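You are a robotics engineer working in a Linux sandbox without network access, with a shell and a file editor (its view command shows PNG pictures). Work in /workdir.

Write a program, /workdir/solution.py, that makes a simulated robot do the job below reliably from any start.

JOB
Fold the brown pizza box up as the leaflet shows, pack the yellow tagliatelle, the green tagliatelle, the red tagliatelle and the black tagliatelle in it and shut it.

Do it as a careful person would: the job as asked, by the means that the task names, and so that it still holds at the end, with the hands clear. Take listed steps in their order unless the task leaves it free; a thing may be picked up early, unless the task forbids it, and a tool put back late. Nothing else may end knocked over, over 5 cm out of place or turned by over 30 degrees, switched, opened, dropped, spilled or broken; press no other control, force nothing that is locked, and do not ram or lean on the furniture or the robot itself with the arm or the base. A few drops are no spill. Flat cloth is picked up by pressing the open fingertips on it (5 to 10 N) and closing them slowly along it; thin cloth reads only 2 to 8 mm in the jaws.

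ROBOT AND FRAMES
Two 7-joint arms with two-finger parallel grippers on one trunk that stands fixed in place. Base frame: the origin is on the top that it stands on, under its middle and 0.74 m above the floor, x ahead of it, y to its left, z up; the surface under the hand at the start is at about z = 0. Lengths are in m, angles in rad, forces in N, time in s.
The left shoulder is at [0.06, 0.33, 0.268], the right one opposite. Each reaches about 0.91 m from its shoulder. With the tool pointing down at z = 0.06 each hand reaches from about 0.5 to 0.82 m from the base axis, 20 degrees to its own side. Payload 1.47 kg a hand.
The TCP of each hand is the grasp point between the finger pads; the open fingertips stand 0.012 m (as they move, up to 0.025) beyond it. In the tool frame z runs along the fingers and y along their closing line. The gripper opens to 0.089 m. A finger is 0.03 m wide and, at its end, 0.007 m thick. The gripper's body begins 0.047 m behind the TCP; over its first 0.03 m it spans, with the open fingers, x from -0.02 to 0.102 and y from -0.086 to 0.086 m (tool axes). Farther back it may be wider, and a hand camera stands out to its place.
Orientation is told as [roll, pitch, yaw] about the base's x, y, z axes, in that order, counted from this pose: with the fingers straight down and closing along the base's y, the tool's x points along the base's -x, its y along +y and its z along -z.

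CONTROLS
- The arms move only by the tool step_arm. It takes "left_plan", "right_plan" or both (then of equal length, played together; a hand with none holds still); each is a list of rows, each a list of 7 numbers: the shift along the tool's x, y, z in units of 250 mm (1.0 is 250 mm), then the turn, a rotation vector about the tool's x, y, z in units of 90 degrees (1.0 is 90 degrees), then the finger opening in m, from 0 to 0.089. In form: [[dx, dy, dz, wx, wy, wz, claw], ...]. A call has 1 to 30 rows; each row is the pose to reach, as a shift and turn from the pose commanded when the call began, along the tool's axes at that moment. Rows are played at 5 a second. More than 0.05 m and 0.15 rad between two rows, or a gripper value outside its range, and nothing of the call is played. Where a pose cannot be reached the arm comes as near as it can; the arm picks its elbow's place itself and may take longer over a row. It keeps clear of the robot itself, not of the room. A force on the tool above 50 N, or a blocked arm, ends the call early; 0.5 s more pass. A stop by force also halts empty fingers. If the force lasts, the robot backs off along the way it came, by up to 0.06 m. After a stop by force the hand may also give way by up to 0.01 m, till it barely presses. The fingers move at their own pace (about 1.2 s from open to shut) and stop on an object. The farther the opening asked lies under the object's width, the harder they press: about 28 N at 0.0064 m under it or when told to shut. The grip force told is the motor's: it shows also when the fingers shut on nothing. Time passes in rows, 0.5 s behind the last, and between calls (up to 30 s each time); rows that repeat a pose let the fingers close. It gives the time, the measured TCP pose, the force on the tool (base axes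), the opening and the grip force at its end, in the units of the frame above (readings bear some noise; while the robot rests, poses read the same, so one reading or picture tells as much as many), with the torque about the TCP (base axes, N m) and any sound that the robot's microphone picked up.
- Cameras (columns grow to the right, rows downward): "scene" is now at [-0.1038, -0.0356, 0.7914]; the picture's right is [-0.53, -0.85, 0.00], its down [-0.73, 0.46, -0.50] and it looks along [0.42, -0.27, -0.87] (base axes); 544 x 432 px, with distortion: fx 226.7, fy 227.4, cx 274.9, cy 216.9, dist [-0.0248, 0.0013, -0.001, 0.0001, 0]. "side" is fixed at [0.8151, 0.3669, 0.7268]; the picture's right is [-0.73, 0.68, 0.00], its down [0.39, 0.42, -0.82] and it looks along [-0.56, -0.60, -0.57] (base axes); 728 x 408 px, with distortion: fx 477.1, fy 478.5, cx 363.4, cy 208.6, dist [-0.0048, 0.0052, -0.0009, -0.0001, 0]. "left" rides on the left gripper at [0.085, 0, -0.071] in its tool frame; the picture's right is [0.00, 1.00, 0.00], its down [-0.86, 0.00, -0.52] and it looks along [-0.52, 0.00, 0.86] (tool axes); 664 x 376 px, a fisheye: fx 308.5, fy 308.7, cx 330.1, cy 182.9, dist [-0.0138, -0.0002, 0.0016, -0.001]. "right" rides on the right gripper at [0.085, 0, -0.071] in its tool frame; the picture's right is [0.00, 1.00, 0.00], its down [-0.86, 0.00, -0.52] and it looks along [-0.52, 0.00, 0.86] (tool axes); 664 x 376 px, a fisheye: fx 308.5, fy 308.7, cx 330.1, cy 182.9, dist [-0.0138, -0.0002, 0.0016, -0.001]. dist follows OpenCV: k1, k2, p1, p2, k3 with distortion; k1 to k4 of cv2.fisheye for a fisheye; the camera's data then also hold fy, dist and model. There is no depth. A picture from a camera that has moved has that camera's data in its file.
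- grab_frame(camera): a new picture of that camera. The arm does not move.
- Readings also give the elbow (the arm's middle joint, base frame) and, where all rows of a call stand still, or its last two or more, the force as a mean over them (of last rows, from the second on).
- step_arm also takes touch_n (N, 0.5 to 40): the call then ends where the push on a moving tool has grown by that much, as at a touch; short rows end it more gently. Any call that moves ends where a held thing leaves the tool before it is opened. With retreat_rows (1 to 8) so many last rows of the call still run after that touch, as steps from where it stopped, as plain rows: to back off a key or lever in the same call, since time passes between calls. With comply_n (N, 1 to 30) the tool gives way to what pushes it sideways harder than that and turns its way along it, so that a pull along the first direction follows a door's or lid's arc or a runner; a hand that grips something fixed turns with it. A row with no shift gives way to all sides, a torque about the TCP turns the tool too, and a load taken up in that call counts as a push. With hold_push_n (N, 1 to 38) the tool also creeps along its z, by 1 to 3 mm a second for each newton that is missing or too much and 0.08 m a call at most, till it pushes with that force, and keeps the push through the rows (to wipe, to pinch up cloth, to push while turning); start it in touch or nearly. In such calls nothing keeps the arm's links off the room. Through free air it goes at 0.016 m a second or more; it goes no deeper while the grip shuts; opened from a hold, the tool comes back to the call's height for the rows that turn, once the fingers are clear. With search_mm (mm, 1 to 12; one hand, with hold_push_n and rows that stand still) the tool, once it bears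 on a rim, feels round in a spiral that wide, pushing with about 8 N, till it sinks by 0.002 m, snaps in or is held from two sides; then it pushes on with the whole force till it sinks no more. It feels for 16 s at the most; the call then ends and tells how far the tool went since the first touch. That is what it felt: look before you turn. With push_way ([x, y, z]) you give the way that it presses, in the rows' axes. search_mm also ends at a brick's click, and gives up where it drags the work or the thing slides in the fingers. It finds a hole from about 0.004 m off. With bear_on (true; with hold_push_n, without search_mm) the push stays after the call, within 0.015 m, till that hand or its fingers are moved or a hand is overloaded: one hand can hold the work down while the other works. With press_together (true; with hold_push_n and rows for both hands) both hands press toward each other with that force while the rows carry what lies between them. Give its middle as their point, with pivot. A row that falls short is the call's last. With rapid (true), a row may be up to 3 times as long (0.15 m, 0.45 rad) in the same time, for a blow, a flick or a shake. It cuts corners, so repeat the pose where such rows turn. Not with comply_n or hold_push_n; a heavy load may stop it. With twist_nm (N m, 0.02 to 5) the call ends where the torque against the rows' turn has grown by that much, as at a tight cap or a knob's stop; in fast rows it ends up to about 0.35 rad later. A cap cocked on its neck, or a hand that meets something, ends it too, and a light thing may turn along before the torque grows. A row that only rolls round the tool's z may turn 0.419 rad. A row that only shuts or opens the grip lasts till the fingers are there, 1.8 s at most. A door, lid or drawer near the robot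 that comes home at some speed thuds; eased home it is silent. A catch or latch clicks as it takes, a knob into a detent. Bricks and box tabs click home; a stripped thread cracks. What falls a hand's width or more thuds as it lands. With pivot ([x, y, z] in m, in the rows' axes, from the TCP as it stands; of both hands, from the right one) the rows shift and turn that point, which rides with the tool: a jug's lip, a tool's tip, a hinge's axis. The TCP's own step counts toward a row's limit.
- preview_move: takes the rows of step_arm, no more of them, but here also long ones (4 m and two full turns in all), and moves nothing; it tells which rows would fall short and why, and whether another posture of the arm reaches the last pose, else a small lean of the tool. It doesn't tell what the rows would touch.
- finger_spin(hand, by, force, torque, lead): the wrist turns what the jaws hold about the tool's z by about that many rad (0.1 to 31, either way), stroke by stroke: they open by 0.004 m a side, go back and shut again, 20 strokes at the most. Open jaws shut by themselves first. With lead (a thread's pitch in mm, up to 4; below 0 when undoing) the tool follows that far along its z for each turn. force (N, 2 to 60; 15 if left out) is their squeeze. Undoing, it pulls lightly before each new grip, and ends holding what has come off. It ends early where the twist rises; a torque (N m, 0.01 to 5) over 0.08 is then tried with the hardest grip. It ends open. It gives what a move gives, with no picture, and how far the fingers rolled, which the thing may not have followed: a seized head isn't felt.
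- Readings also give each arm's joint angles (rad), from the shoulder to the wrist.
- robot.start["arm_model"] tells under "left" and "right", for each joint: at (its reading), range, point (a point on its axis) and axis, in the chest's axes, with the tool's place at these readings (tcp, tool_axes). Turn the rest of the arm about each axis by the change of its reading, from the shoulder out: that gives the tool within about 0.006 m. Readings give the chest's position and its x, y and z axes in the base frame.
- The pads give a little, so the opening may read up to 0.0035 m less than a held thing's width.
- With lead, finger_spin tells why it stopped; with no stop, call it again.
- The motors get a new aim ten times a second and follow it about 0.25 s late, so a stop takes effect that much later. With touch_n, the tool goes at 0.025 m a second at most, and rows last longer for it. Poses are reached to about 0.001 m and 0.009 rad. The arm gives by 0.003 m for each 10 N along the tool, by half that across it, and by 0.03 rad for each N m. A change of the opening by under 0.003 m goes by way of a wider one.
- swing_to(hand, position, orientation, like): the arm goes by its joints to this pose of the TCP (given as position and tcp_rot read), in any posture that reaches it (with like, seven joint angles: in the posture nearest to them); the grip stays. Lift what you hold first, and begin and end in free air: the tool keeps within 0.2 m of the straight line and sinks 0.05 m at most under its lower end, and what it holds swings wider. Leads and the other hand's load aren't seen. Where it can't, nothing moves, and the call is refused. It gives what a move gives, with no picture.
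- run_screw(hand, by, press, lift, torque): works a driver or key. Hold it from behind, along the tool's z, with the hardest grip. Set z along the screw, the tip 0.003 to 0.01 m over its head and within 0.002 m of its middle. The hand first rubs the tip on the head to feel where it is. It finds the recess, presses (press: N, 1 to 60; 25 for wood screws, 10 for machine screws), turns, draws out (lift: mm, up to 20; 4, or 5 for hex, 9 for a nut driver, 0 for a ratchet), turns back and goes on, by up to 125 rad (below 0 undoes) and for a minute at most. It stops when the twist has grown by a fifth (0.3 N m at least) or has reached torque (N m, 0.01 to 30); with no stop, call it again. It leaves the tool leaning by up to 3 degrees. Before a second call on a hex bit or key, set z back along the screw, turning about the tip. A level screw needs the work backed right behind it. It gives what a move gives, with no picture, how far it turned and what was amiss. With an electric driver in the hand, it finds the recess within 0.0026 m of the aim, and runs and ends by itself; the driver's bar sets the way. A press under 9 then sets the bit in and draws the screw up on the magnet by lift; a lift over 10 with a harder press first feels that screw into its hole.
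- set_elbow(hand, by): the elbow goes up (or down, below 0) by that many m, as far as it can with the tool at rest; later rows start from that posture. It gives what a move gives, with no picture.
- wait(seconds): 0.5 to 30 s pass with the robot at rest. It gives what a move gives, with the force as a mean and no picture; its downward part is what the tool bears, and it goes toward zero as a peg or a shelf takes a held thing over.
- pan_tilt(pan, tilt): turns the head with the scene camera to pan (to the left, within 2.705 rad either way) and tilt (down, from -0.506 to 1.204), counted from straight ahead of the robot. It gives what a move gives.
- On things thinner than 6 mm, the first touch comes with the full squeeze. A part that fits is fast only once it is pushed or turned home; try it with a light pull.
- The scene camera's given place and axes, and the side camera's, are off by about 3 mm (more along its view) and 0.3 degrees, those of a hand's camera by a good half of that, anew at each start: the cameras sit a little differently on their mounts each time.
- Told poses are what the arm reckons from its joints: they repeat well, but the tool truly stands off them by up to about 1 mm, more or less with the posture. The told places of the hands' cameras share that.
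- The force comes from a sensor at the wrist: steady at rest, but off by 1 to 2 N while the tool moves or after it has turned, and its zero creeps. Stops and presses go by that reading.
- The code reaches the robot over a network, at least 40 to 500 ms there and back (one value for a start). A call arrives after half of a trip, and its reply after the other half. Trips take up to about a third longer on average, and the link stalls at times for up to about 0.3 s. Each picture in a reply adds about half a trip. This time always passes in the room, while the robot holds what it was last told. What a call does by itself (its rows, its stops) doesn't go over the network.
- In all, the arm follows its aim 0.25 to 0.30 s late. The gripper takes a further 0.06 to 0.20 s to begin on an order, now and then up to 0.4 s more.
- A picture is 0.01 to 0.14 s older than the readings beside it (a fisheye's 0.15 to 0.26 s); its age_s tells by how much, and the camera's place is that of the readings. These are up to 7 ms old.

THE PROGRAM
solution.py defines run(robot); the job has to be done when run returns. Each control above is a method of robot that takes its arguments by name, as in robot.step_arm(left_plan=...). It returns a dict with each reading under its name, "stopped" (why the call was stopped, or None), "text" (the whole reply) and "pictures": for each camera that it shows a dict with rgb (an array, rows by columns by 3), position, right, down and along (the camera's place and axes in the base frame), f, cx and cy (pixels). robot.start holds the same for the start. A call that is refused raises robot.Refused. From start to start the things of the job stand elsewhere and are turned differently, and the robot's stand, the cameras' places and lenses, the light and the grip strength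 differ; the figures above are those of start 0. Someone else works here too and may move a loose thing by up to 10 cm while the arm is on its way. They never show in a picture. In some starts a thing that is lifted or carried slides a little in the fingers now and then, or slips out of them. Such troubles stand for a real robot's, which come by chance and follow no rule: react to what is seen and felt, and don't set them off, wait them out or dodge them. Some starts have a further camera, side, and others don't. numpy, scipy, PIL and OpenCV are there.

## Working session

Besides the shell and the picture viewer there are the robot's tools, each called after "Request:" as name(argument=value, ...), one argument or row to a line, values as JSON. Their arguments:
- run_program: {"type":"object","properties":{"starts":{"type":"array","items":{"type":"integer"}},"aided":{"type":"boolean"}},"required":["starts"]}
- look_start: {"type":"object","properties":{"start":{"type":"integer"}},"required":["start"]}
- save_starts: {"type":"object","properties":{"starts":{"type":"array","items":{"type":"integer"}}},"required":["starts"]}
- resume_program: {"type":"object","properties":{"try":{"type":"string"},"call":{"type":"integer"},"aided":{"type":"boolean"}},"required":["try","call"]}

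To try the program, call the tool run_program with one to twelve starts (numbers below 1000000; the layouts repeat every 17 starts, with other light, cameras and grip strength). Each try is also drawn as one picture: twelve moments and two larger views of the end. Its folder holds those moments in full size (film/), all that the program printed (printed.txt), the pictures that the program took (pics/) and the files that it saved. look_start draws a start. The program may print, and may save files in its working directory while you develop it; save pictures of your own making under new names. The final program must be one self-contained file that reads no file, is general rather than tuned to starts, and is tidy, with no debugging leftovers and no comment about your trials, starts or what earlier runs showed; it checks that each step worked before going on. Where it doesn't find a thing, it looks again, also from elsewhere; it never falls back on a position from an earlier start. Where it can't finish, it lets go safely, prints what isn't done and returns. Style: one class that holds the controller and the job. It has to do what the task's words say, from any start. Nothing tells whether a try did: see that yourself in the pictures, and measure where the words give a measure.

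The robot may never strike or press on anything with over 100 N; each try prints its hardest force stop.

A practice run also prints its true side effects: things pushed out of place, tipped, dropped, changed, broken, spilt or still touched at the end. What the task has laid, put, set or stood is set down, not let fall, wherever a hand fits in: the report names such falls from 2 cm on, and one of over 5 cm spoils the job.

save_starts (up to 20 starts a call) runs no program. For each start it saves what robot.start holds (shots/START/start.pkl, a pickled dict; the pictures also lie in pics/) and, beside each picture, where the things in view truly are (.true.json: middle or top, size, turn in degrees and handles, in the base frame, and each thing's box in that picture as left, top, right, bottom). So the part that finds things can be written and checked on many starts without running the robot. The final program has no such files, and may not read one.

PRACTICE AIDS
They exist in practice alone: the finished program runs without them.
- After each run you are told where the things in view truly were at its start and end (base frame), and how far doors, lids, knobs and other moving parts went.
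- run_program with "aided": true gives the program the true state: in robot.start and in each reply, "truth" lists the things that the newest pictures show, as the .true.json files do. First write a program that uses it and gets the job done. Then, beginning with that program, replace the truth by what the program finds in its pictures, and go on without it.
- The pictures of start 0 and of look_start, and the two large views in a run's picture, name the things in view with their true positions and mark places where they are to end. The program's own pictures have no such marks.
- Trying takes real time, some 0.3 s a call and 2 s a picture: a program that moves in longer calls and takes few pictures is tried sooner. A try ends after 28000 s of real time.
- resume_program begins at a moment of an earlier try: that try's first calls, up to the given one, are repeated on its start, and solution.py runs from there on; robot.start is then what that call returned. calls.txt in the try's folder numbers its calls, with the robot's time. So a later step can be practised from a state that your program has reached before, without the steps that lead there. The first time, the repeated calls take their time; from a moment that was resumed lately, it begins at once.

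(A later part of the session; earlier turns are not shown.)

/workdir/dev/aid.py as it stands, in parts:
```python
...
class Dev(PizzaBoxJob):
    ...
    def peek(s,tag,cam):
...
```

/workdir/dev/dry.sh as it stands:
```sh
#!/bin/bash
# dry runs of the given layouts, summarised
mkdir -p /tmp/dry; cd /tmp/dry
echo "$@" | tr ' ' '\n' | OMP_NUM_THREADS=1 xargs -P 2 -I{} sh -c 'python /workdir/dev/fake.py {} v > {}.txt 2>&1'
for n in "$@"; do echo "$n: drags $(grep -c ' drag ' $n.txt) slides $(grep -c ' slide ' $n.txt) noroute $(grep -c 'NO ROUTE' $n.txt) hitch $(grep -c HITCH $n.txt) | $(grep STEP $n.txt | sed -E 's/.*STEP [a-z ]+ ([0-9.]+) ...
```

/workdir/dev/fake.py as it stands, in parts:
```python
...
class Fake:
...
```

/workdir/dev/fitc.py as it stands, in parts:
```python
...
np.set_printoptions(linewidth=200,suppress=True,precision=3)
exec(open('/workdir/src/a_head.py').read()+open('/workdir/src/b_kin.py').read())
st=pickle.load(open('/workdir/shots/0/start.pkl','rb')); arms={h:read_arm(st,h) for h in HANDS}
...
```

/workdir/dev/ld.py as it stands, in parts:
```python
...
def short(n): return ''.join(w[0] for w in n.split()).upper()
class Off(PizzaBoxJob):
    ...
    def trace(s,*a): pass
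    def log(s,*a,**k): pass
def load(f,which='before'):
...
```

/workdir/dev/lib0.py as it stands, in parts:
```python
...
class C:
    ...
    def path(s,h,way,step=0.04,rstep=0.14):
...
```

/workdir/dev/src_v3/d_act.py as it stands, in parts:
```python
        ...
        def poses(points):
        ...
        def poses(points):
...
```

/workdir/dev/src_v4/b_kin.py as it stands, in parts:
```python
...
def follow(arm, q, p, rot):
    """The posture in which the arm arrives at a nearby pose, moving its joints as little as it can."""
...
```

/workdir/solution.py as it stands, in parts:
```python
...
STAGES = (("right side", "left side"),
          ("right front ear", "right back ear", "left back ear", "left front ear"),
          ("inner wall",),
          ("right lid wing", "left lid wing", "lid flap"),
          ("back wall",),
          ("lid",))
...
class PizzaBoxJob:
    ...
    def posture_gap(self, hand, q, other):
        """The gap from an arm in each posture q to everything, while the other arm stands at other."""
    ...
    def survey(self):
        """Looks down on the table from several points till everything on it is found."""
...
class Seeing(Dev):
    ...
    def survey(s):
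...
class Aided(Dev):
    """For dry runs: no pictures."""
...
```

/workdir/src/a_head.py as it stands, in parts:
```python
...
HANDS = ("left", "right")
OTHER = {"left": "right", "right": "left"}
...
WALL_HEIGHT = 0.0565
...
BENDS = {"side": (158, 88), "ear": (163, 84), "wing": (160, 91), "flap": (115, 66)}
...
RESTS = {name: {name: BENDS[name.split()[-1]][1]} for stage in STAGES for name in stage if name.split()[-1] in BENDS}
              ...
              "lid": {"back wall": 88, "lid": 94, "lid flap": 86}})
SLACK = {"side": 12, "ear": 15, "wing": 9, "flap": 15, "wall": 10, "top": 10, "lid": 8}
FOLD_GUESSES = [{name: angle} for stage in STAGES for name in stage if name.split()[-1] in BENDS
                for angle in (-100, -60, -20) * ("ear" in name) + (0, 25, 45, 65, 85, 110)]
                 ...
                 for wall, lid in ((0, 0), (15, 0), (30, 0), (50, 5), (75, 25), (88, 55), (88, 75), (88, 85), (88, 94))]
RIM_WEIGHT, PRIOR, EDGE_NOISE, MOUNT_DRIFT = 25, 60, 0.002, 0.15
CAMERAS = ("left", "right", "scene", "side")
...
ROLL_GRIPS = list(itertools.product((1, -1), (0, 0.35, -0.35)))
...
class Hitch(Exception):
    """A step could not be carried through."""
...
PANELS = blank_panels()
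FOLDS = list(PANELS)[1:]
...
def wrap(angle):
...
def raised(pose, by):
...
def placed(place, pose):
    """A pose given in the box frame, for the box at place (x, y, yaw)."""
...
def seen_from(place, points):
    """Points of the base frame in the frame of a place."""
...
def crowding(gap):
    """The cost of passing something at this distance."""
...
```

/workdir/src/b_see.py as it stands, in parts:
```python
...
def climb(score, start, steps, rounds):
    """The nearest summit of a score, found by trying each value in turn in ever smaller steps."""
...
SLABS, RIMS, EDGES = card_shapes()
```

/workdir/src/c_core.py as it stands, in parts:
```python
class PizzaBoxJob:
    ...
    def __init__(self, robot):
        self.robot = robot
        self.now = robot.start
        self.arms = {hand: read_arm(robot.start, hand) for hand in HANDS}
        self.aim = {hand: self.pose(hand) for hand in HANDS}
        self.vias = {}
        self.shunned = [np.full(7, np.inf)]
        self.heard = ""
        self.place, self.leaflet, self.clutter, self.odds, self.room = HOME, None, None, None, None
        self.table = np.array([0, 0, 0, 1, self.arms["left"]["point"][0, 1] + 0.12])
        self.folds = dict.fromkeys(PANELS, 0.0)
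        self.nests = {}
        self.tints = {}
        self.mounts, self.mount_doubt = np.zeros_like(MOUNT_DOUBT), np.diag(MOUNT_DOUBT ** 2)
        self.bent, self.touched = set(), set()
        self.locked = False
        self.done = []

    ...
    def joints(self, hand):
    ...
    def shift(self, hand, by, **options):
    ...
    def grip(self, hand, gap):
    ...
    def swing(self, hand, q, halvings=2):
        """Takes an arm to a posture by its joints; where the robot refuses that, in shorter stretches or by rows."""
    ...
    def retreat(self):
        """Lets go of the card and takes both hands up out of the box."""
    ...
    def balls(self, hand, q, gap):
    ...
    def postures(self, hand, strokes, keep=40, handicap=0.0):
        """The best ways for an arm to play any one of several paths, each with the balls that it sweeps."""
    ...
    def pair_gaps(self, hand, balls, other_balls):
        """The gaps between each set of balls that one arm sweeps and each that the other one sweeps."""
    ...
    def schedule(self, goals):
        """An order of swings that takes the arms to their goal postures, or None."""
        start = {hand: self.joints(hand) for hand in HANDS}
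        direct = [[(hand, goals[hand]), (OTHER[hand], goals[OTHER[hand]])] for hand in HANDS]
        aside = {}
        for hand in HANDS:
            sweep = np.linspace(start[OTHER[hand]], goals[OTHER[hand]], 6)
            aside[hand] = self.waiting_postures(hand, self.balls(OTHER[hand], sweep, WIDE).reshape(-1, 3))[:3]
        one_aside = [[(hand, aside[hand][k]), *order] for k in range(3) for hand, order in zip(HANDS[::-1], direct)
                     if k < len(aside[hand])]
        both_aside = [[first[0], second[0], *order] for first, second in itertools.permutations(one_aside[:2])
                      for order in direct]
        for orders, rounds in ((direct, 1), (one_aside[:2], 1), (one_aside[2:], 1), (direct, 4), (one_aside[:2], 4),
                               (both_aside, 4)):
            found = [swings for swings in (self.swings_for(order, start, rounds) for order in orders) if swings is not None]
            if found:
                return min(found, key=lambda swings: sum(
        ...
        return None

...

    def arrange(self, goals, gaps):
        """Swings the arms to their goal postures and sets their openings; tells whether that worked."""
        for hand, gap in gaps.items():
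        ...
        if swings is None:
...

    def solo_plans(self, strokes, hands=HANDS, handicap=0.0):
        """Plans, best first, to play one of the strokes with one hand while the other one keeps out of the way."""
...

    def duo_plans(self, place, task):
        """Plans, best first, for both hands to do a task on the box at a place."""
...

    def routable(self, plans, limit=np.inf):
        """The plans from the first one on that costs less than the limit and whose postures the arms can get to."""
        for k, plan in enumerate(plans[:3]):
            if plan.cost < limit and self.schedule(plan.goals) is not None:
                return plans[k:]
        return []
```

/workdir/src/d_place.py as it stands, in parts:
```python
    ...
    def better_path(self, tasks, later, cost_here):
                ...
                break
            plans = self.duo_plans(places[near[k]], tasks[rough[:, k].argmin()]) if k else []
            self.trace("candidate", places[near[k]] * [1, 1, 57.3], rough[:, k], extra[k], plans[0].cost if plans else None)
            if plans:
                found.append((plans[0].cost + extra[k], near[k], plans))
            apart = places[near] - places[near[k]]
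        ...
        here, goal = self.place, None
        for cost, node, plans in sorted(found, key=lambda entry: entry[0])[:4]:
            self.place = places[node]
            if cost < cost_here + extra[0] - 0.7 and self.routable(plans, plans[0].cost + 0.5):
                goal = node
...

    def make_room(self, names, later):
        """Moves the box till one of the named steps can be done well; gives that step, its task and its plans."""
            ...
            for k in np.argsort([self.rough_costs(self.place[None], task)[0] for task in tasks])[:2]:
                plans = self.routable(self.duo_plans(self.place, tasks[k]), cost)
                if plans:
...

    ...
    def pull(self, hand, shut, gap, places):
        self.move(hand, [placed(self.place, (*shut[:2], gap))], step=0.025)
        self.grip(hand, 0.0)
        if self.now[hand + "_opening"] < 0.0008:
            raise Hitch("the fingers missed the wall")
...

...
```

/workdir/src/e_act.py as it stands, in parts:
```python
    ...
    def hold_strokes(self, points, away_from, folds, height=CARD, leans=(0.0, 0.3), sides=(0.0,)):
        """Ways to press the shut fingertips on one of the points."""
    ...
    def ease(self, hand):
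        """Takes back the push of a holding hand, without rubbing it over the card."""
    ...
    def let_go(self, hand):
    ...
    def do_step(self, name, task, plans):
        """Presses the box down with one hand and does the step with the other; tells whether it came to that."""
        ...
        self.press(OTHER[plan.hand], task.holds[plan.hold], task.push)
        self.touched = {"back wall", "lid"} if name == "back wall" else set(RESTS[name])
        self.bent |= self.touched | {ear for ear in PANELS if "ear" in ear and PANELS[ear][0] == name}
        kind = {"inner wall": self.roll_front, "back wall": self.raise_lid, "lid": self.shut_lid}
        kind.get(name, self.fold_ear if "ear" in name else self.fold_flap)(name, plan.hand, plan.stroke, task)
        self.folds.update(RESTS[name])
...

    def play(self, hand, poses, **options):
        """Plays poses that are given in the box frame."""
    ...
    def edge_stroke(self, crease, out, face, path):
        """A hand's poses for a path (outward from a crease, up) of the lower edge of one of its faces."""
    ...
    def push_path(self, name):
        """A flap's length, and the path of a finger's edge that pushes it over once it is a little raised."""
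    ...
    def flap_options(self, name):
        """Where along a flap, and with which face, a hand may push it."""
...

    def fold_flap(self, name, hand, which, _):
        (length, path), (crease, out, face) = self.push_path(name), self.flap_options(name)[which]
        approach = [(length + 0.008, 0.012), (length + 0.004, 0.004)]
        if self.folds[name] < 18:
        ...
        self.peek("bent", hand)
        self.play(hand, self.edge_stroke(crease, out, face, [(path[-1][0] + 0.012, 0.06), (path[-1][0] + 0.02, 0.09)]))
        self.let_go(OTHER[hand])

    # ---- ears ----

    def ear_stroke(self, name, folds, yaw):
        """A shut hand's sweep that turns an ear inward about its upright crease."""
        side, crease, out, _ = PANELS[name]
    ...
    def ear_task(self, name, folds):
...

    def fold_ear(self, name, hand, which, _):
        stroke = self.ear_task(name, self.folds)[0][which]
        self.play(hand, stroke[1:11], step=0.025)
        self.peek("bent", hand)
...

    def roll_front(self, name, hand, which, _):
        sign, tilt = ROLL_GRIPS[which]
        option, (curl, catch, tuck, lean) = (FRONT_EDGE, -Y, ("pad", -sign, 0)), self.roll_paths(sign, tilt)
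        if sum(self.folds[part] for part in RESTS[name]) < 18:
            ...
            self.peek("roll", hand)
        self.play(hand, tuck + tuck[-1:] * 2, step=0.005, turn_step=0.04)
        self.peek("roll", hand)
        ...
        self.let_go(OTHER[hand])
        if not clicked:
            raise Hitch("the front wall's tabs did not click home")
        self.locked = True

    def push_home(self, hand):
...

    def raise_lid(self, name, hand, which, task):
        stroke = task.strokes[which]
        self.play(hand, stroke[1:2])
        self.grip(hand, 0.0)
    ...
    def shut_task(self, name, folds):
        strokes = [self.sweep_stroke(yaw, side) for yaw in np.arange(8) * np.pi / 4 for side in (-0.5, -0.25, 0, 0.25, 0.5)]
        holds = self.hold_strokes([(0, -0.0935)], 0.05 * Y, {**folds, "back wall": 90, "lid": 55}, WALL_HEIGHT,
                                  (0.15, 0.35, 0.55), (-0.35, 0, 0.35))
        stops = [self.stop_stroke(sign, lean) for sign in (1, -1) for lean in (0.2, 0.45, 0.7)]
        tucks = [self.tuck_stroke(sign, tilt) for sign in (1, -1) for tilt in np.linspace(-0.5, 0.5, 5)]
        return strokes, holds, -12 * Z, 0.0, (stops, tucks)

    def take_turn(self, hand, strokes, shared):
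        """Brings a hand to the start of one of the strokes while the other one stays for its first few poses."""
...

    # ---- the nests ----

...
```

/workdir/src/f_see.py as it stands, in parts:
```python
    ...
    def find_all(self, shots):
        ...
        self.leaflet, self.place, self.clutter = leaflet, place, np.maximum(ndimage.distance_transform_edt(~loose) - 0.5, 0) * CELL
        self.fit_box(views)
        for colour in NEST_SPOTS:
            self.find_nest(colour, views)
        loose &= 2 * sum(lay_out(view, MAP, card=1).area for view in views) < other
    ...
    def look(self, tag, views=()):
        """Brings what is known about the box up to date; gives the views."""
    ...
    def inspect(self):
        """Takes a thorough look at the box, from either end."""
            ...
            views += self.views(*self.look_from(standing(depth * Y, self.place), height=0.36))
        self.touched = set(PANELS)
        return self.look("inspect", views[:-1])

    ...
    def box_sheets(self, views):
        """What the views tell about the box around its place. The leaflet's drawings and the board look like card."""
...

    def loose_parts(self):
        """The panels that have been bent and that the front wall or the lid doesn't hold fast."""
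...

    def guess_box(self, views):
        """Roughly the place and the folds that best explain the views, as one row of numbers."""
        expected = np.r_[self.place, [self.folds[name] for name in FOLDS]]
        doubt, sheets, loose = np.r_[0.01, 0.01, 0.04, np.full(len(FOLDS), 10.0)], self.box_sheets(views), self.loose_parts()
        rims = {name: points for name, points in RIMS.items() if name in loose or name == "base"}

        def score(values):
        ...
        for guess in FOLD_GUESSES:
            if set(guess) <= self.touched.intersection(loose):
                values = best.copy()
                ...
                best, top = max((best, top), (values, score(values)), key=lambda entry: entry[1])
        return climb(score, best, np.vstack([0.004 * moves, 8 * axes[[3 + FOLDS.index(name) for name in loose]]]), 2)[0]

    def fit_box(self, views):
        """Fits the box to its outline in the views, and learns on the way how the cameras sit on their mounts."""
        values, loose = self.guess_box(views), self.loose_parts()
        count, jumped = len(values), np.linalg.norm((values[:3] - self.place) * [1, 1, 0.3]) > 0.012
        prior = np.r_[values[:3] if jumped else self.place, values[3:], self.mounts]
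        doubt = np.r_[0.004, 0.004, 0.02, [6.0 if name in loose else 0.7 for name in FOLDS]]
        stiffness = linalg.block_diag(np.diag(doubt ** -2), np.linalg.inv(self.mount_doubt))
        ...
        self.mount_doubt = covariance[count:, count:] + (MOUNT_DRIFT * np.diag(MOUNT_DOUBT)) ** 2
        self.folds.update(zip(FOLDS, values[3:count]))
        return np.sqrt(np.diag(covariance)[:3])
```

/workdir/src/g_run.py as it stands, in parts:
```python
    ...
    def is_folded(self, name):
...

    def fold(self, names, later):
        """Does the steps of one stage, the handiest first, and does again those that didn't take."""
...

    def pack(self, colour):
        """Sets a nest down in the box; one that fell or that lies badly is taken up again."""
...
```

View /workdir/pics/m.png

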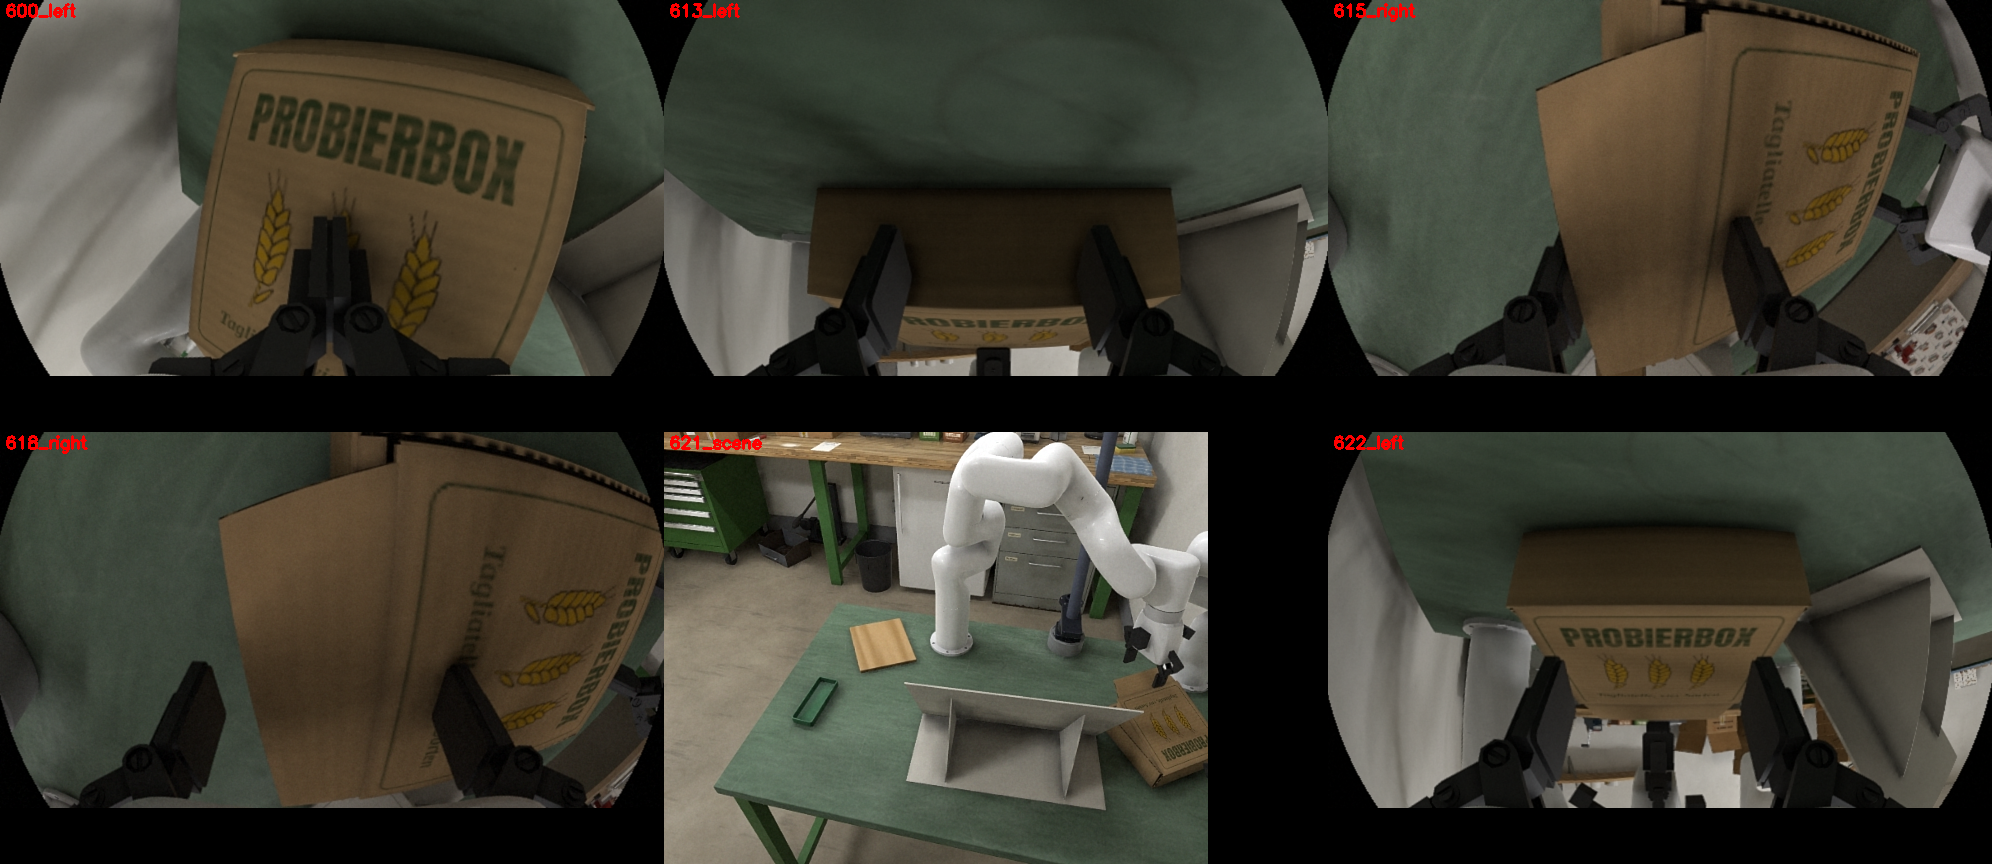

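```bash
cd /workdir && sed -n '/here lid 5.02/,$p' /tmp/dry/5.txt | grep -v candidate | head -40 | cut -c1-120 | uniq -c
```

```text
      1 397    here lid 5.02
      1 413    slide 1.13 right 1 [  0.23    0.21  -53.044] 9
      1 423    here lid 2.01
      1 429    pick yellow 0.6 right 0
      1 432    grasp 0.054 10 [ 0  0 25]
      1 442    put 0.37 over -2.0 [ 0  0 25] 0.054
      1 450    pick green 0.52 right 0
      1 454    grasp 0.054 10 [ 0  0 25]
      1 463    put 0.38 over -2.0 [ 0  0 25] 0.054
      1 470    pick red 1.14 right -0.55
      1 474    grasp 0.054 10 [ 0  0 25]
      1 483    put 0.55 over -2.0 [ 0  0 25] 0.054
      1 491    pick black 0.82 right -0.3
      1 495    grasp 0.054 10 [ 0  0 25]
      1 504    put 0.33 over -2.0 [ 0  0 25] 0.054
      1 506    here lid 1.84
      1 512    STEP lid 1.84 left 34 [ 0.    -0.106  0.085]
      1 538    turn right 1.11 8 0.014
      5 542 NO ROUTE
      1 542 HITCH the left hand found no way past the other one
      1 549    lookout [0.102 0.114 0.   ] left 0 0.78
      1 549 NO ROUTE
      1 555    lookout [0.39 0.33 0.  ] left 0 1.16
      1 555    here lid 2.34
      1 565    STEP lid 2.34 left 34 [ 0.    -0.106  0.085]
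      1 591    turn right 1.11 8 0.014
      5 595 NO ROUTE
      1 595 HITCH the left hand found no way past the other one
      1 601    lookout [0.102 0.114 0.   ] left 0 0.78
      1 601 NO ROUTE
      1 608    lookout [0.39 0.33 0.  ] left 0 1.16
      1 608    here lid 2.34
```

```bash
cd /workdir && python - <<'E'
def sub(f,pairs):
    s=open(f).read()
    for a,b in pairs:
        if isinstance(a,tuple): a=s[s.index(a[0]):s.index(a[1])]
        assert a in s,(f,a); s=s.replace(a,b)
    open(f,'w').write(s)
sub('src/a_head.py',[(("FOLD_GUESSES = [{name","RIM_WEIGHT,"),'''# What a step may have left behind.
FOLD_GUESSES = [{name: angle} for name in RESTS if name.split()[-1] in BENDS for angle in (0, 25, 45, 65, 85)]
FOLD_GUESSES += [{name: -11} for name in RESTS if "ear" in name] + [{"back wall": angle} for angle in (0, 15, 30)]
FOLD_GUESSES += [dict(zip(RESTS["inner wall"], angles))
                 for angles in ((0, 0, 0), (0, 0, 30), (10, 0, 50), (29, 1, 56), (48, 3, 66), (50, 40, 68), (90, 81, 99))]
FOLD_GUESSES += [dict(zip(RESTS["lid"], angles)) for angles in (
    (15, 0, 66), (30, 0, 66), (45, 20, 66), (75, 30, 66), (88, 55, 66), (88, 75, 66), (88, 80, 0), (88, 85, 86), (88, 94, 86))]
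''')])
sub('src/c_core.py',[("        self.locked = False\n",""),
("""        start = {hand: self.joints(hand) for hand in HANDS}
        direct =""","""        start = {hand: self.joints(hand) for hand in HANDS}
        direct ="""),
(("    def arrange(self","    def solo_plans("),'''    def arrange(self, goals, gaps, swings=None):
        """Swings the arms to their goal postures and sets their openings; tells whether that worked."""
        for hand, gap in gaps.items():
            if gap < self.aim[hand][2] - 0.003:
                self.grip(hand, gap)
        swings = self.schedule(goals) if swings is None else swings
        self.log("NO ROUTE", when=swings is None)
        if swings is None:
            return False
        for hand, q in swings:
            if not self.swing(hand, q):
                self.shunned += [q, goals[hand]]
                return False
        for hand, gap in gaps.items():
            if gap > self.aim[hand][2] + 0.003:
                self.grip(hand, gap)
        return True

'''),
('''    def routable(self, plans, limit=np.inf):
        """The plans from the first one on that costs less than the limit and whose postures the arms can get to."""
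        for k, plan in enumerate(plans[:3]):
            if plan.cost < limit and self.schedule(plan.goals) is not None:
''','''    def routable(self, task, plans, limit=np.inf):
        """The plans from the first one on that costs less than the limit and whose postures the arms can get to."""
        for k, plan in enumerate(plans[:3]):
            if plan.cost < limit and (not task.sequels or self.can_shut(task, plan)) and self.schedule(plan.goals) is not None:
''')])
sub('src/d_place.py',[("""            plans = self.duo_plans(places[near[k]], tasks[rough[:, k].argmin()]) if k else []
""","""            task = tasks[rough[:, k].argmin()]
            plans = self.duo_plans(places[near[k]], task) if k else []
"""),("near[k], plans))","near[k], task, plans))"),("for cost, node, plans in sorted","for cost, node, task, plans in sorted"),
("self.routable(plans, plans[0].cost + 0.5)","self.routable(task, plans, plans[0].cost + 0.5)"),
("self.routable(self.duo_plans(self.place, tasks[k]), cost)","self.routable(tasks[k], self.duo_plans(self.place, tasks[k]), cost)")])
sub('src/e_act.py',[(('''        self.touched = {"back wall", "lid"} if name''','''        kind = {"inner wall": self.roll_front'''),'''        self.touched = set(RESTS[name]) | ({PANELS[name][0]} if "ear" in name else set())
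        self.bent |= self.touched
'''),
('''        if not clicked:
            raise Hitch("the front wall's tabs did not click home")
        self.locked = True
''','''        if clicked:
            self.touched = set()
'''),
('''        self.heard = ""
        self.grip(hand, 0.0)
        self.grip(hand, 0.007)''','''        self.grip(hand, 0.0)
        self.grip(hand, 0.007)'''),
('''        self.play(hand, tuck + tuck[-1:] * 2''','''        self.heard = ""
        self.play(hand, tuck + tuck[-1:] * 2'''),
('''        self.play(hand, self.edge_stroke(crease, out, face, [(path[-1][0] + 0.012, 0.06), (path[-1][0] + 0.02, 0.09)]))
        self.let_go(OTHER[hand])
''','''        self.play(hand, self.edge_stroke(crease, out, face, [(path[-1][0] + 0.012, 0.06), (path[-1][0] + 0.02, 0.09)]))
        self.let_go(OTHER[hand])
        for ear in PANELS:
            if PANELS[ear][0] == name:
                self.folds[ear] = -11.0
                self.bent.add(ear)
'''),
('''        holds = self.hold_strokes([(0, -0.0935)], 0.05 * Y, {**folds, "back wall": 90, "lid": 55}, WALL_HEIGHT,
                                  (0.15, 0.35, 0.55), (-0.35, 0, 0.35))
''','''        holds = self.hold_strokes([(0, -0.0935)], 0.05 * Y, {**folds, **LID_SWEPT, "lid flap": 62}, WALL_HEIGHT,
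                                  (0.55, 0.75), (-0.35, 0, 0.35))
'''),("return strokes, holds, -12 * Z, 0.0, (stops, tucks)","return strokes, holds, -18 * Z, 0.0, (stops, tucks)"),
(("    def take_turn(","    # ---- the nests ----"),'''    def turn_for(self, hand, strokes, shared, start, other):
        """A stroke, and the swings to it from the start posture, past the other arm, which stays for its first few poses."""
        ways = self.postures(hand, [[placed(self.place, pose) for pose in stroke] for stroke in strokes], 30)
        if ways:
            still = self.balls(OTHER[hand], other, self.aim[OTHER[hand]][2])
            gaps = self.pair_gaps(hand, [way.balls[:shared * len(still)] for way in ways], [still])[:, 0]
            costs = np.where(gaps > 0, [way.cost + 0.2 * np.abs(way.posture - start).max() for way in ways] + crowding(gaps), np.inf)
            for rounds, k in itertools.product((1, 4), np.argsort(costs)[:min(5, (gaps > 0).sum())]):
                route = self.route(hand, start, ways[k].posture, other, rounds)
                if route:
                    return strokes[ways[k].stroke], route
        raise Hitch(f"the {hand} hand found no way past the other one")

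    def take_turn(self, hand, strokes, shared):
        """Brings one hand to the start of one of the strokes while the other one holds the lid."""
        stroke, route = self.turn_for(hand, strokes, shared, self.joints(hand), self.joints(OTHER[hand]))
        self.trace("turn", hand, len(route))
        if not self.arrange({hand: route[-1]}, {hand: stroke[0][2]}, [(hand, q) for q in route]):
            raise Hitch(f"the {hand} arm was stopped")
        return stroke

    def shut_exits(self, sweep, hold):
        """Where the rear hand goes from the end of its sweep, and the front one from its hold."""
        (p, rot, _), (touch, axes, _) = sweep[-1], hold[-1]
        return [(p + [0, 0.08, 0.02], rot, 0.0)], [raised(hold[-1], 0.005), (touch + 0.005 * Z - 0.05 * axes[:, 2], axes, 0.0)]

    def can_shut(self, task, plan):
        """Tells whether both hands will find their ways through the later moves of shutting the lid."""
        def after(hand, q, poses):
            for pose in poses:
                q = follow(self.arms[hand], q, *placed(self.place, pose)[:2])
            return q

        rear, front, folds = plan.hand, OTHER[plan.hand], self.folds
        sweep, (stops, tucks) = task.strokes[plan.stroke], task.sequels
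        rear_exit, front_exit = self.shut_exits(sweep, task.holds[plan.hold])
        swept, self.folds = after(rear, plan.goals[rear], sweep), {**folds, **LID_SWEPT}
        try:
            tuck, route = self.turn_for(front, tucks, 2, after(front, plan.goals[front], front_exit), swept)
            self.folds.update(LID_LOW)
            self.turn_for(rear, stops, 3, after(rear, swept, rear_exit), after(front, route[-1], tuck[:4]))
        except Hitch:
            return False
        finally:
            self.folds = folds
        return True

    def shut_lid(self, name, plan, task):
        rear, front, (stops, tucks) = plan.hand, OTHER[plan.hand], task.sequels
        rear_exit, front_exit = self.shut_exits(task.strokes[plan.stroke], task.holds[plan.hold])
        self.play(rear, task.strokes[plan.stroke][1:], step=0.02)
        self.folds.update(LID_SWEPT)
        self.peek("swept", rear)
        self.ease(front)
        self.play(front, front_exit)
        tuck = self.take_turn(front, tucks, 2)
        self.play(front, tuck[1:3], step=0.02)
        self.play(rear, rear_exit)
        self.play(front, tuck[3:4], step=0.02)
        self.folds.update(LID_LOW)
        stop = self.take_turn(rear, stops, 3)
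        self.play(rear, stop[1:], step=0.02)
        self.peek("stop", rear)
        self.play(front, tuck[4:7], step=0.008)
        self.peek("tucked", front)
        self.play(front, tuck[7:], step=0.008)
        self.peek("home", front)
        self.shift(front, 0.08 * Z)
        self.play(rear, stop[1::-1])

'''),
("(name, plan.hand, plan.stroke, task)","(name, plan, task)"),
('''    def fold_flap(self, name, hand, which, _):
        (length, path), (crease, out, face) = self.push_path(name), self.flap_options(name)[which]
''','''    def fold_flap(self, name, plan, _):
        hand, (length, path), (crease, out, face) = plan.hand, self.push_path(name), self.flap_options(name)[plan.stroke]
'''),
('''    def fold_ear(self, name, hand, which, _):
        stroke = self.ear_task(name, self.folds)[0][which]
''','''    def fold_ear(self, name, plan, task):
        hand, stroke = plan.hand, task.strokes[plan.stroke]
'''),
('''    def roll_front(self, name, hand, which, _):
        sign, tilt = ROLL_GRIPS[which]
''','''    def roll_front(self, name, plan, _):
        hand, (sign, tilt) = plan.hand, ROLL_GRIPS[plan.stroke]
'''),
('''    def raise_lid(self, name, hand, which, task):
        stroke = task.strokes[which]
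''','''    def raise_lid(self, name, plan, task):
        hand, stroke = plan.hand, task.strokes[plan.stroke]
''')])
sub('src/a_head.py',[("SLACK = {",'LID_SWEPT, LID_LOW = {"back wall": 90, "lid": 55}, {"back wall": 90, "lid": 73}\nSLACK = {')])
sub('src/g_run.py',[(("    def fold(self","    def pack("),'''    def took(self, name):
        """Looks whether a step has taken, and more thoroughly if it seems not to or if it is the last one."""
        self.look("after")
        if name == "lid" or not self.is_folded(name):
            self.inspect()
        if not self.is_folded(name):
            return False
        self.folds.update(RESTS[name])
        self.touched = set()
        return True

    def fold(self, names, later):
        """Does the steps of one stage, the handiest first, and does again those that didn't take."""
        for _ in range(len(names) + 6):
            try:
                name, task, plans = self.make_room([name for name in names if name not in self.done], later)
                if self.do_step(name, task, plans) and self.took(name):
                    self.done.append(name)
            except Hitch as hitch:
                self.log("HITCH", hitch)
                self.retreat()
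                self.inspect()
            if set(names) <= set(self.done):
                return
        raise Hitch("could not fold the " + " and the ".join(name for name in names if name not in self.done))

''')])
sub('src/f_see.py',[("""        self.fit_box(views)
        self.touched = set()
""","""        self.fit_box(views)
"""),("        self.touched = set(PANELS)\n",""),
(("    def loose_parts(","    def guess_box("),""),
('''        doubt, sheets, loose = np.r_[0.01, 0.01, 0.04, np.full(len(FOLDS), 10.0)], self.box_sheets(views), self.loose_parts()
        rims = {name: points for name, points in RIMS.items() if name in loose or name == "base"}
''','''        doubt, sheets = np.r_[0.01, 0.01, 0.04, np.full(len(FOLDS), 10.0)], self.box_sheets(views)
        hidden = PANELS if self.folds["lid"] > 45 else [name for name in PANELS if "inner wall" in self.done and "front" in name]
        rims = {name: points for name, points in RIMS.items() if name in self.bent and name not in hidden or name == "base"}
'''),
("if set(guess) <= self.touched.intersection(loose):","if set(guess) <= self.touched and (len(guess) > 1 or len(self.touched) < 3):"),
('''        return climb(score, best, np.vstack([0.004 * moves, 8 * axes[[3 + FOLDS.index(name) for name in loose]]]), 2)[0]
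''','''        return climb(score, best, np.vstack([0.004 * moves, 8 * axes[3:][self.loose_folds()]]), 2)[0]

    def loose_folds(self):
        """Tells for each fold whether it has been worked on since it was last known, and stands free."""
        return np.array([name in self.touched and (len(self.touched) < 3 or name in ("front wall", "lid")) for name in FOLDS])
'''),
("values, loose = self.guess_box(views), self.loose_parts()","values, loose = self.guess_box(views), self.loose_folds()"),
("[6.0 if name in loose else 0.7 for name in FOLDS]]","np.where(loose, 6.0, [2.5 if name in self.bent else 0.7 for name in FOLDS])]"),
("        self.folds.update(zip(FOLDS, values[3:count]))\n","        self.folds.update(zip(FOLDS, np.where(loose, values[3:count], prior[3:count])))\n")])
E
dev/mk.sh dev/x0.py; cat > /tmp/d.py <<'E'
exec(open('/workdir/dev/ld.py').read())
NOM={k:v for n in RESTS for k,v in RESTS[n].items() if n not in('lid','back wall')}
for run in sys.argv[1:]:
    fs=sorted(glob.glob('/workdir/runs/%s/look*.pkl'%run)); name=None; out=[]; errs=[]
    for f in fs[1:]:
        j,views,d=load(f); tag=d['tag']; tf=d['tfolds']
        if tag.startswith('before') and tag[7:] in RESTS: name=tag[7:]
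        elif tag!='after': continue
        if name in('lid','back wall','inner wall'): continue
        # believed state: nominal, and the step believed done whether or not it is
        j.folds={k:(0.0 if abs(v)<5 else -11.0 if v<0 else v if 'side' in k or k in('back wall','lid') else NOM.get(k,v)) for k,v in tf.items()}
        j.folds.update(RESTS[name]); j.touched={name}|({PANELS[name][0]} if 'ear' in name else set())
        if 'side' in name: j.folds.update({e:-11.0 for e in PANELS if PANELS[e][0]==name})
        j.bent={k for k,v in j.folds.items() if abs(v)>5}; j.done=['inner wall']*(tf['front wall']>80)
        j.fit_box(views); ok=j.is_folded(name); truly=tf[name]>40
        if tag=='after': errs.append(np.r_[seen_from(d['tplace'],j.place*[1,1,0])[:2]*1000,np.degrees(wrap(j.place[2]-d['tplace'][2]))])
        if ok!=truly or truly and abs(j.folds[name]-tf[name])>12: out.append('%s%s %.0f/%.0f'%('MISS '*(ok and not truly)+'alarm '*(truly and not ok),short(name),j.folds[name],tf[name]))
    print(run[-2:],np.sqrt((np.array(errs)**2).mean(0)),'; '.join(out))
E
(python /tmp/d.py 048_start34 048_start35 048_start36 048_start39 > /tmp/o1 &  python /tmp/d.py 048_start40 048_start42 048_start48 048_start49 > /tmp/o2; wait); cat /tmp/o1 /tmp/o2
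```

```text
34 [1.198 1.48  0.157] 
35 [1.023 2.222 0.12 ] 
36 [1.068 1.387 0.11 ] MISS LBE 84/-13; MISS LBE 85/-13
39 [0.843 1.138 0.166] 
40 [0.913 0.88  0.076] 
42 [1.437 1.104 0.215] MISS LBE 85/-12; MISS RBE 84/-4; MISS LFE 92/-12; LF 88/66
48 [1.398 1.603 0.254] MISS RBE 84/-9; MISS LBE 75/-17
49 [0.727 1.327 0.169] MISS RFE 84/-14
```

```bash
cd /workdir; cp -r src dev/src_v5; time timeout 570 dev/dry.sh 5 2 7 9; grep -h -E "here lid|STEP lid [0-9]|turn|Error|File" /tmp/dry/5.txt | tail
```

```text
250    here lid flap 2.34
265    here lid flap 0.66
395    here lid 4.81
421    here lid 1.96
real	9m30.003s
user	0m0.005s
sys	0m0.006s
```

```bash
cd /workdir && ps aux | grep fake | head -4 | cut -c1-150; pkill -f fake.py; for n in 5 2 7 9; do echo == $n; ls -la /tmp/dry/$n.txt; tail -4 /tmp/dry/$n.txt | cut -c1-140; done; uptime
```

```text
agent     9979  0.0  0.0   4320  2640 ?        S    15:26   0:00 grep fake
== 5
-rw-r--r-- 1 agent agent 16385 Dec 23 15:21 /tmp/dry/5.txt
524    candidate [  0.23    0.21  -53.044] [0.819] 0.02015027031302452 2.034271934425703
524    candidate [  0.15    0.17  -53.044] [1.017] 0.21445043137673908 3.808574266367342
524    candidate [  0.27    0.25  296.982] [1.06] 0.48943514978027414 1.9363882136512347
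524    candidate [  0.29    0.27  286.981] [1.288] 0.5987706244739649 3.2647959426592053
== 2
-rw-r--r-- 1 agent agent 5114 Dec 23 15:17 /tmp/dry/2.txt
416    lookout [ 0.24  -0.112  0.   ] right 6 0.57
421    lookout [0.352 0.23  0.   ] right 6 0.71
The box is folded, packed and shut.
real 54 sim 421
== 7
-rw-r--r-- 1 agent agent 7675 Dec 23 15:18 /tmp/dry/7.txt
458    lookout [0.169 0.048 0.   ] right 0 0.95
461    lookout [0.463 0.255 0.   ] left 6 0.51
The box is folded, packed and shut.
real 57 sim 461
== 9
-rw-r--r-- 1 agent agent 5842 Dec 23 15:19 /tmp/dry/9.txt
442    lookout [0.145 0.08  0.   ] right 0 0.88
446    lookout [0.426 0.306 0.   ] left 0 0.83
The box is folded, packed and shut.
real 53 sim 446
 15:26:35 up 10:38,  0 users,  load average: 0.87, 0.98, 0.64
```

```bash
cd /workdir && grep -v candidate /tmp/dry/5.txt | tail -8; cat > /tmp/e.py <<'E'
import sys,time; sys.path.insert(0,'/workdir/dev')
from fake import *
ns={}; exec(compile(open('/workdir/solution.py').read(),'/workdir/solution.py','exec'),ns); globals().update(ns)
j=Aided(Fake(5,ns)); j.survey(); j.place=np.array([0.23,0.21,np.radians(-53)])
j.folds.update({k:v for st in STAGES[:5] for n in st for k,v in RESTS[n].items()})
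task=j.task('lid',j.folds); plans=j.duo_plans(j.place,task)
orig=j.route
def route(hand,start,end,other,rounds):
    t=time.time(); r=orig(hand,start,end,other,rounds)
    print('  route',hand,rounds,None if r is None else len(r),'gaps',j.posture_gap(hand,start,other).round(3),j.posture_gap(hand,end,other).round(3),start,end,round(time.time()-t,1)); return r
j.route=route
for p in plans[:2]: print(p.cost,p.hand,j.can_shut(task,p))
E
OMP_NUM_THREADS=1 timeout 300 python /tmp/e.py
```

```text
524    lookout [0.39 0.33 0.  ] right 6 1.01
524    here None inf
524 HITCH there is no room to work on the box
524 NO ROUTE
524 NO ROUTE
524 NO ROUTE
524    lookout [0.39 0.33 0.  ] right 6 0.12
524    here None inf
  route right 1 None gaps 0.006 0.012 [-0.107 -0.497  1.568  2.872 -0.259 -0.51   0.63 ] [-0.143 -0.183  1.468  2.228  0.435  0.693  1.95 ] 0.2
  route right 1 None gaps 0.006 0.012 [-0.107 -0.497  1.568  2.872 -0.259 -0.51   0.63 ] [-0.238  0.335  1.647  2.231 -0.399  0.683  2.55 ] 0.1
  route right 1 None gaps 0.006 0.008 [-0.107 -0.497  1.568  2.872 -0.259 -0.51   0.63 ] [-0.499 -0.175  1.86   2.107  0.083  0.868  2.25 ] 0.1
  route right 1 None gaps 0.006 0.008 [-0.107 -0.497  1.568  2.872 -0.259 -0.51   0.63 ] [ 2.642  0.175 -1.281  2.107  0.083  0.868  2.25 ] 0.1
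  route right 4 None gaps 0.006 0.012 [-0.107 -0.497  1.568  2.872 -0.259 -0.51   0.63 ] [-0.143 -0.183  1.468  2.228  0.435  0.693  1.95 ] 0.6
  route right 4 None gaps 0.006 0.012 [-0.107 -0.497  1.568  2.872 -0.259 -0.51   0.63 ] [-0.238  0.335  1.647  2.231 -0.399  0.683  2.55 ] 0.5
  route right 4 None gaps 0.006 0.008 [-0.107 -0.497  1.568  2.872 -0.259 -0.51   0.63 ] [-0.499 -0.175  1.86   2.107  0.083  0.868  2.25 ] 0.6
  route right 4 3 gaps 0.006 0.008 [-0.107 -0.497  1.568  2.872 -0.259 -0.51   0.63 ] [ 2.642  0.175 -1.281  2.107  0.083  0.868  2.25 ] 0.5
  route left 1 1 gaps 0.036 0.037 [-0.015 -0.058  0.274  2.363 -0.114  1.377 -2.252] [ 0.065 -0.344 -0.028  2.7    0.144  0.946 -2.55 ] 0.0
2.2414021951514074 left True
  route right 1 None gaps 0.006 0.003 [-0.107 -0.497  1.568  2.872 -0.259 -0.51   0.63 ] [ 1.522  0.157 -0.057  1.94  -0.303  1.143  2.55 ] 0.1
  route right 1 None gaps 0.006 0.017 [-0.107 -0.497  1.568  2.872 -0.259 -0.51   0.63 ] [-0.143 -0.183  1.468  2.228  0.435  0.693  1.95 ] 0.2
  route right 1 None gaps 0.006 0.017 [-0.107 -0.497  1.568  2.872 -0.259 -0.51   0.63 ] [-0.238  0.335  1.647  2.231 -0.399  0.683  2.55 ] 0.1
  route right 1 None gaps 0.006 0.008 [-0.107 -0.497  1.568  2.872 -0.259 -0.51   0.63 ] [-0.499 -0.175  1.86   2.107  0.083  0.868  2.25 ] 0.1
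  route right 1 None gaps 0.006 0.008 [-0.107 -0.497  1.568  2.872 -0.259 -0.51   0.63 ] [ 2.642  0.175 -1.281  2.107  0.083  0.868  2.25 ] 0.1
  route right 4 None gaps 0.006 0.003 [-0.107 -0.497  1.568  2.872 -0.259 -0.51   0.63 ] [ 1.522  0.157 -0.057  1.94  -0.303  1.143  2.55 ] 0.6
  route right 4 3 gaps 0.006 0.017 [-0.107 -0.497  1.568  2.872 -0.259 -0.51   0.63 ] [-0.143 -0.183  1.468  2.228  0.435  0.693  1.95 ] 0.6
  route left 1 1 gaps 0.028 0.055 [ 0.303 -0.096 -0.037  2.388 -0.128  1.393 -0.665] [ 0.133 -0.143 -0.195  2.523  0.238  1.151  0.45 ] 0.0
2.274487165509301 left True
```

```bash
cd /workdir; ls; ls dev src; wc -l src/*.py dev/*.py; cat dev/mk.sh; cat dev/x0.py
```

```text
comp.txt
dev
pics
runs
shots
solution.py
src
start0
dev:
aid.py
at.py
d_act_old.py
d_act_v2.py
data.py
dry.sh
e1.py
e2.py
e3.py
e4.py
e5.py
e6.py
e7.py
fake.py
fitc.py
kin.py
last.sh
ld.py
lib0.py
mk.sh
model.py
mont.py
ov.py
res.py
src_v3
src_v4
src_v5
st.py
t1.py
t2.py
t3.py
t4.py
t5.py
t6.py
t7.py
tr.sh
vis.py
vt.py
x0.py
x1.py
x2.py
x3.py
x4.py
x5.py
x6.py
x9.py

src:
a_head.py
b_kin.py
b_see.py
c_core.py
d_place.py
e_act.py
f_see.py
g_run.py
   301 src/a_head.py
    80 src/b_kin.py
   198 src/b_see.py
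   390 src/c_core.py
   214 src/d_place.py
   521 src/e_act.py
   213 src/f_see.py
    63 src/g_run.py
   104 dev/aid.py
     8 dev/at.py
   171 dev/d_act_old.py
   289 dev/d_act_v2.py
    11 dev/data.py
    15 dev/e1.py
    23 dev/e2.py
    31 dev/e3.py
    25 dev/e4.py
    19 dev/e5.py
    35 dev/e6.py
     8 dev/e7.py
    27 dev/fake.py
    17 dev/fitc.py
    64 dev/kin.py
    17 dev/ld.py
    79 dev/lib0.py
     1 dev/model.py
    14 dev/mont.py
    20 dev/ov.py
    15 dev/res.py
    27 dev/st.py
    18 dev/t1.py
    42 dev/t2.py
    16 dev/t3.py
    14 dev/t4.py
    13 dev/t5.py
    15 dev/t6.py
    21 dev/t7.py
    34 dev/vis.py
    45 dev/vt.py
     3 dev/x0.py
     7 dev/x1.py
    12 dev/x2.py
    28 dev/x3.py
     5 dev/x4.py
    28 dev/x5.py
    11 dev/x6.py
    15 dev/x9.py
  3327 total
#!/bin/bash
cd /workdir; cat src/*.py dev/model.py dev/aid.py $1 > solution.py; python -c "import ast;ast.parse(open('solution.py').read())"
def run(robot):
    j=(Aided if type(robot).__name__=='Fake' else Seeing)(robot); j.run(); print('real',round(time.time()-j.t0),'sim',round(j.now['clock']))
    if getattr(j,'errs',None): print('rms',np.sqrt((np.array(j.errs)**2).mean(0)))
```

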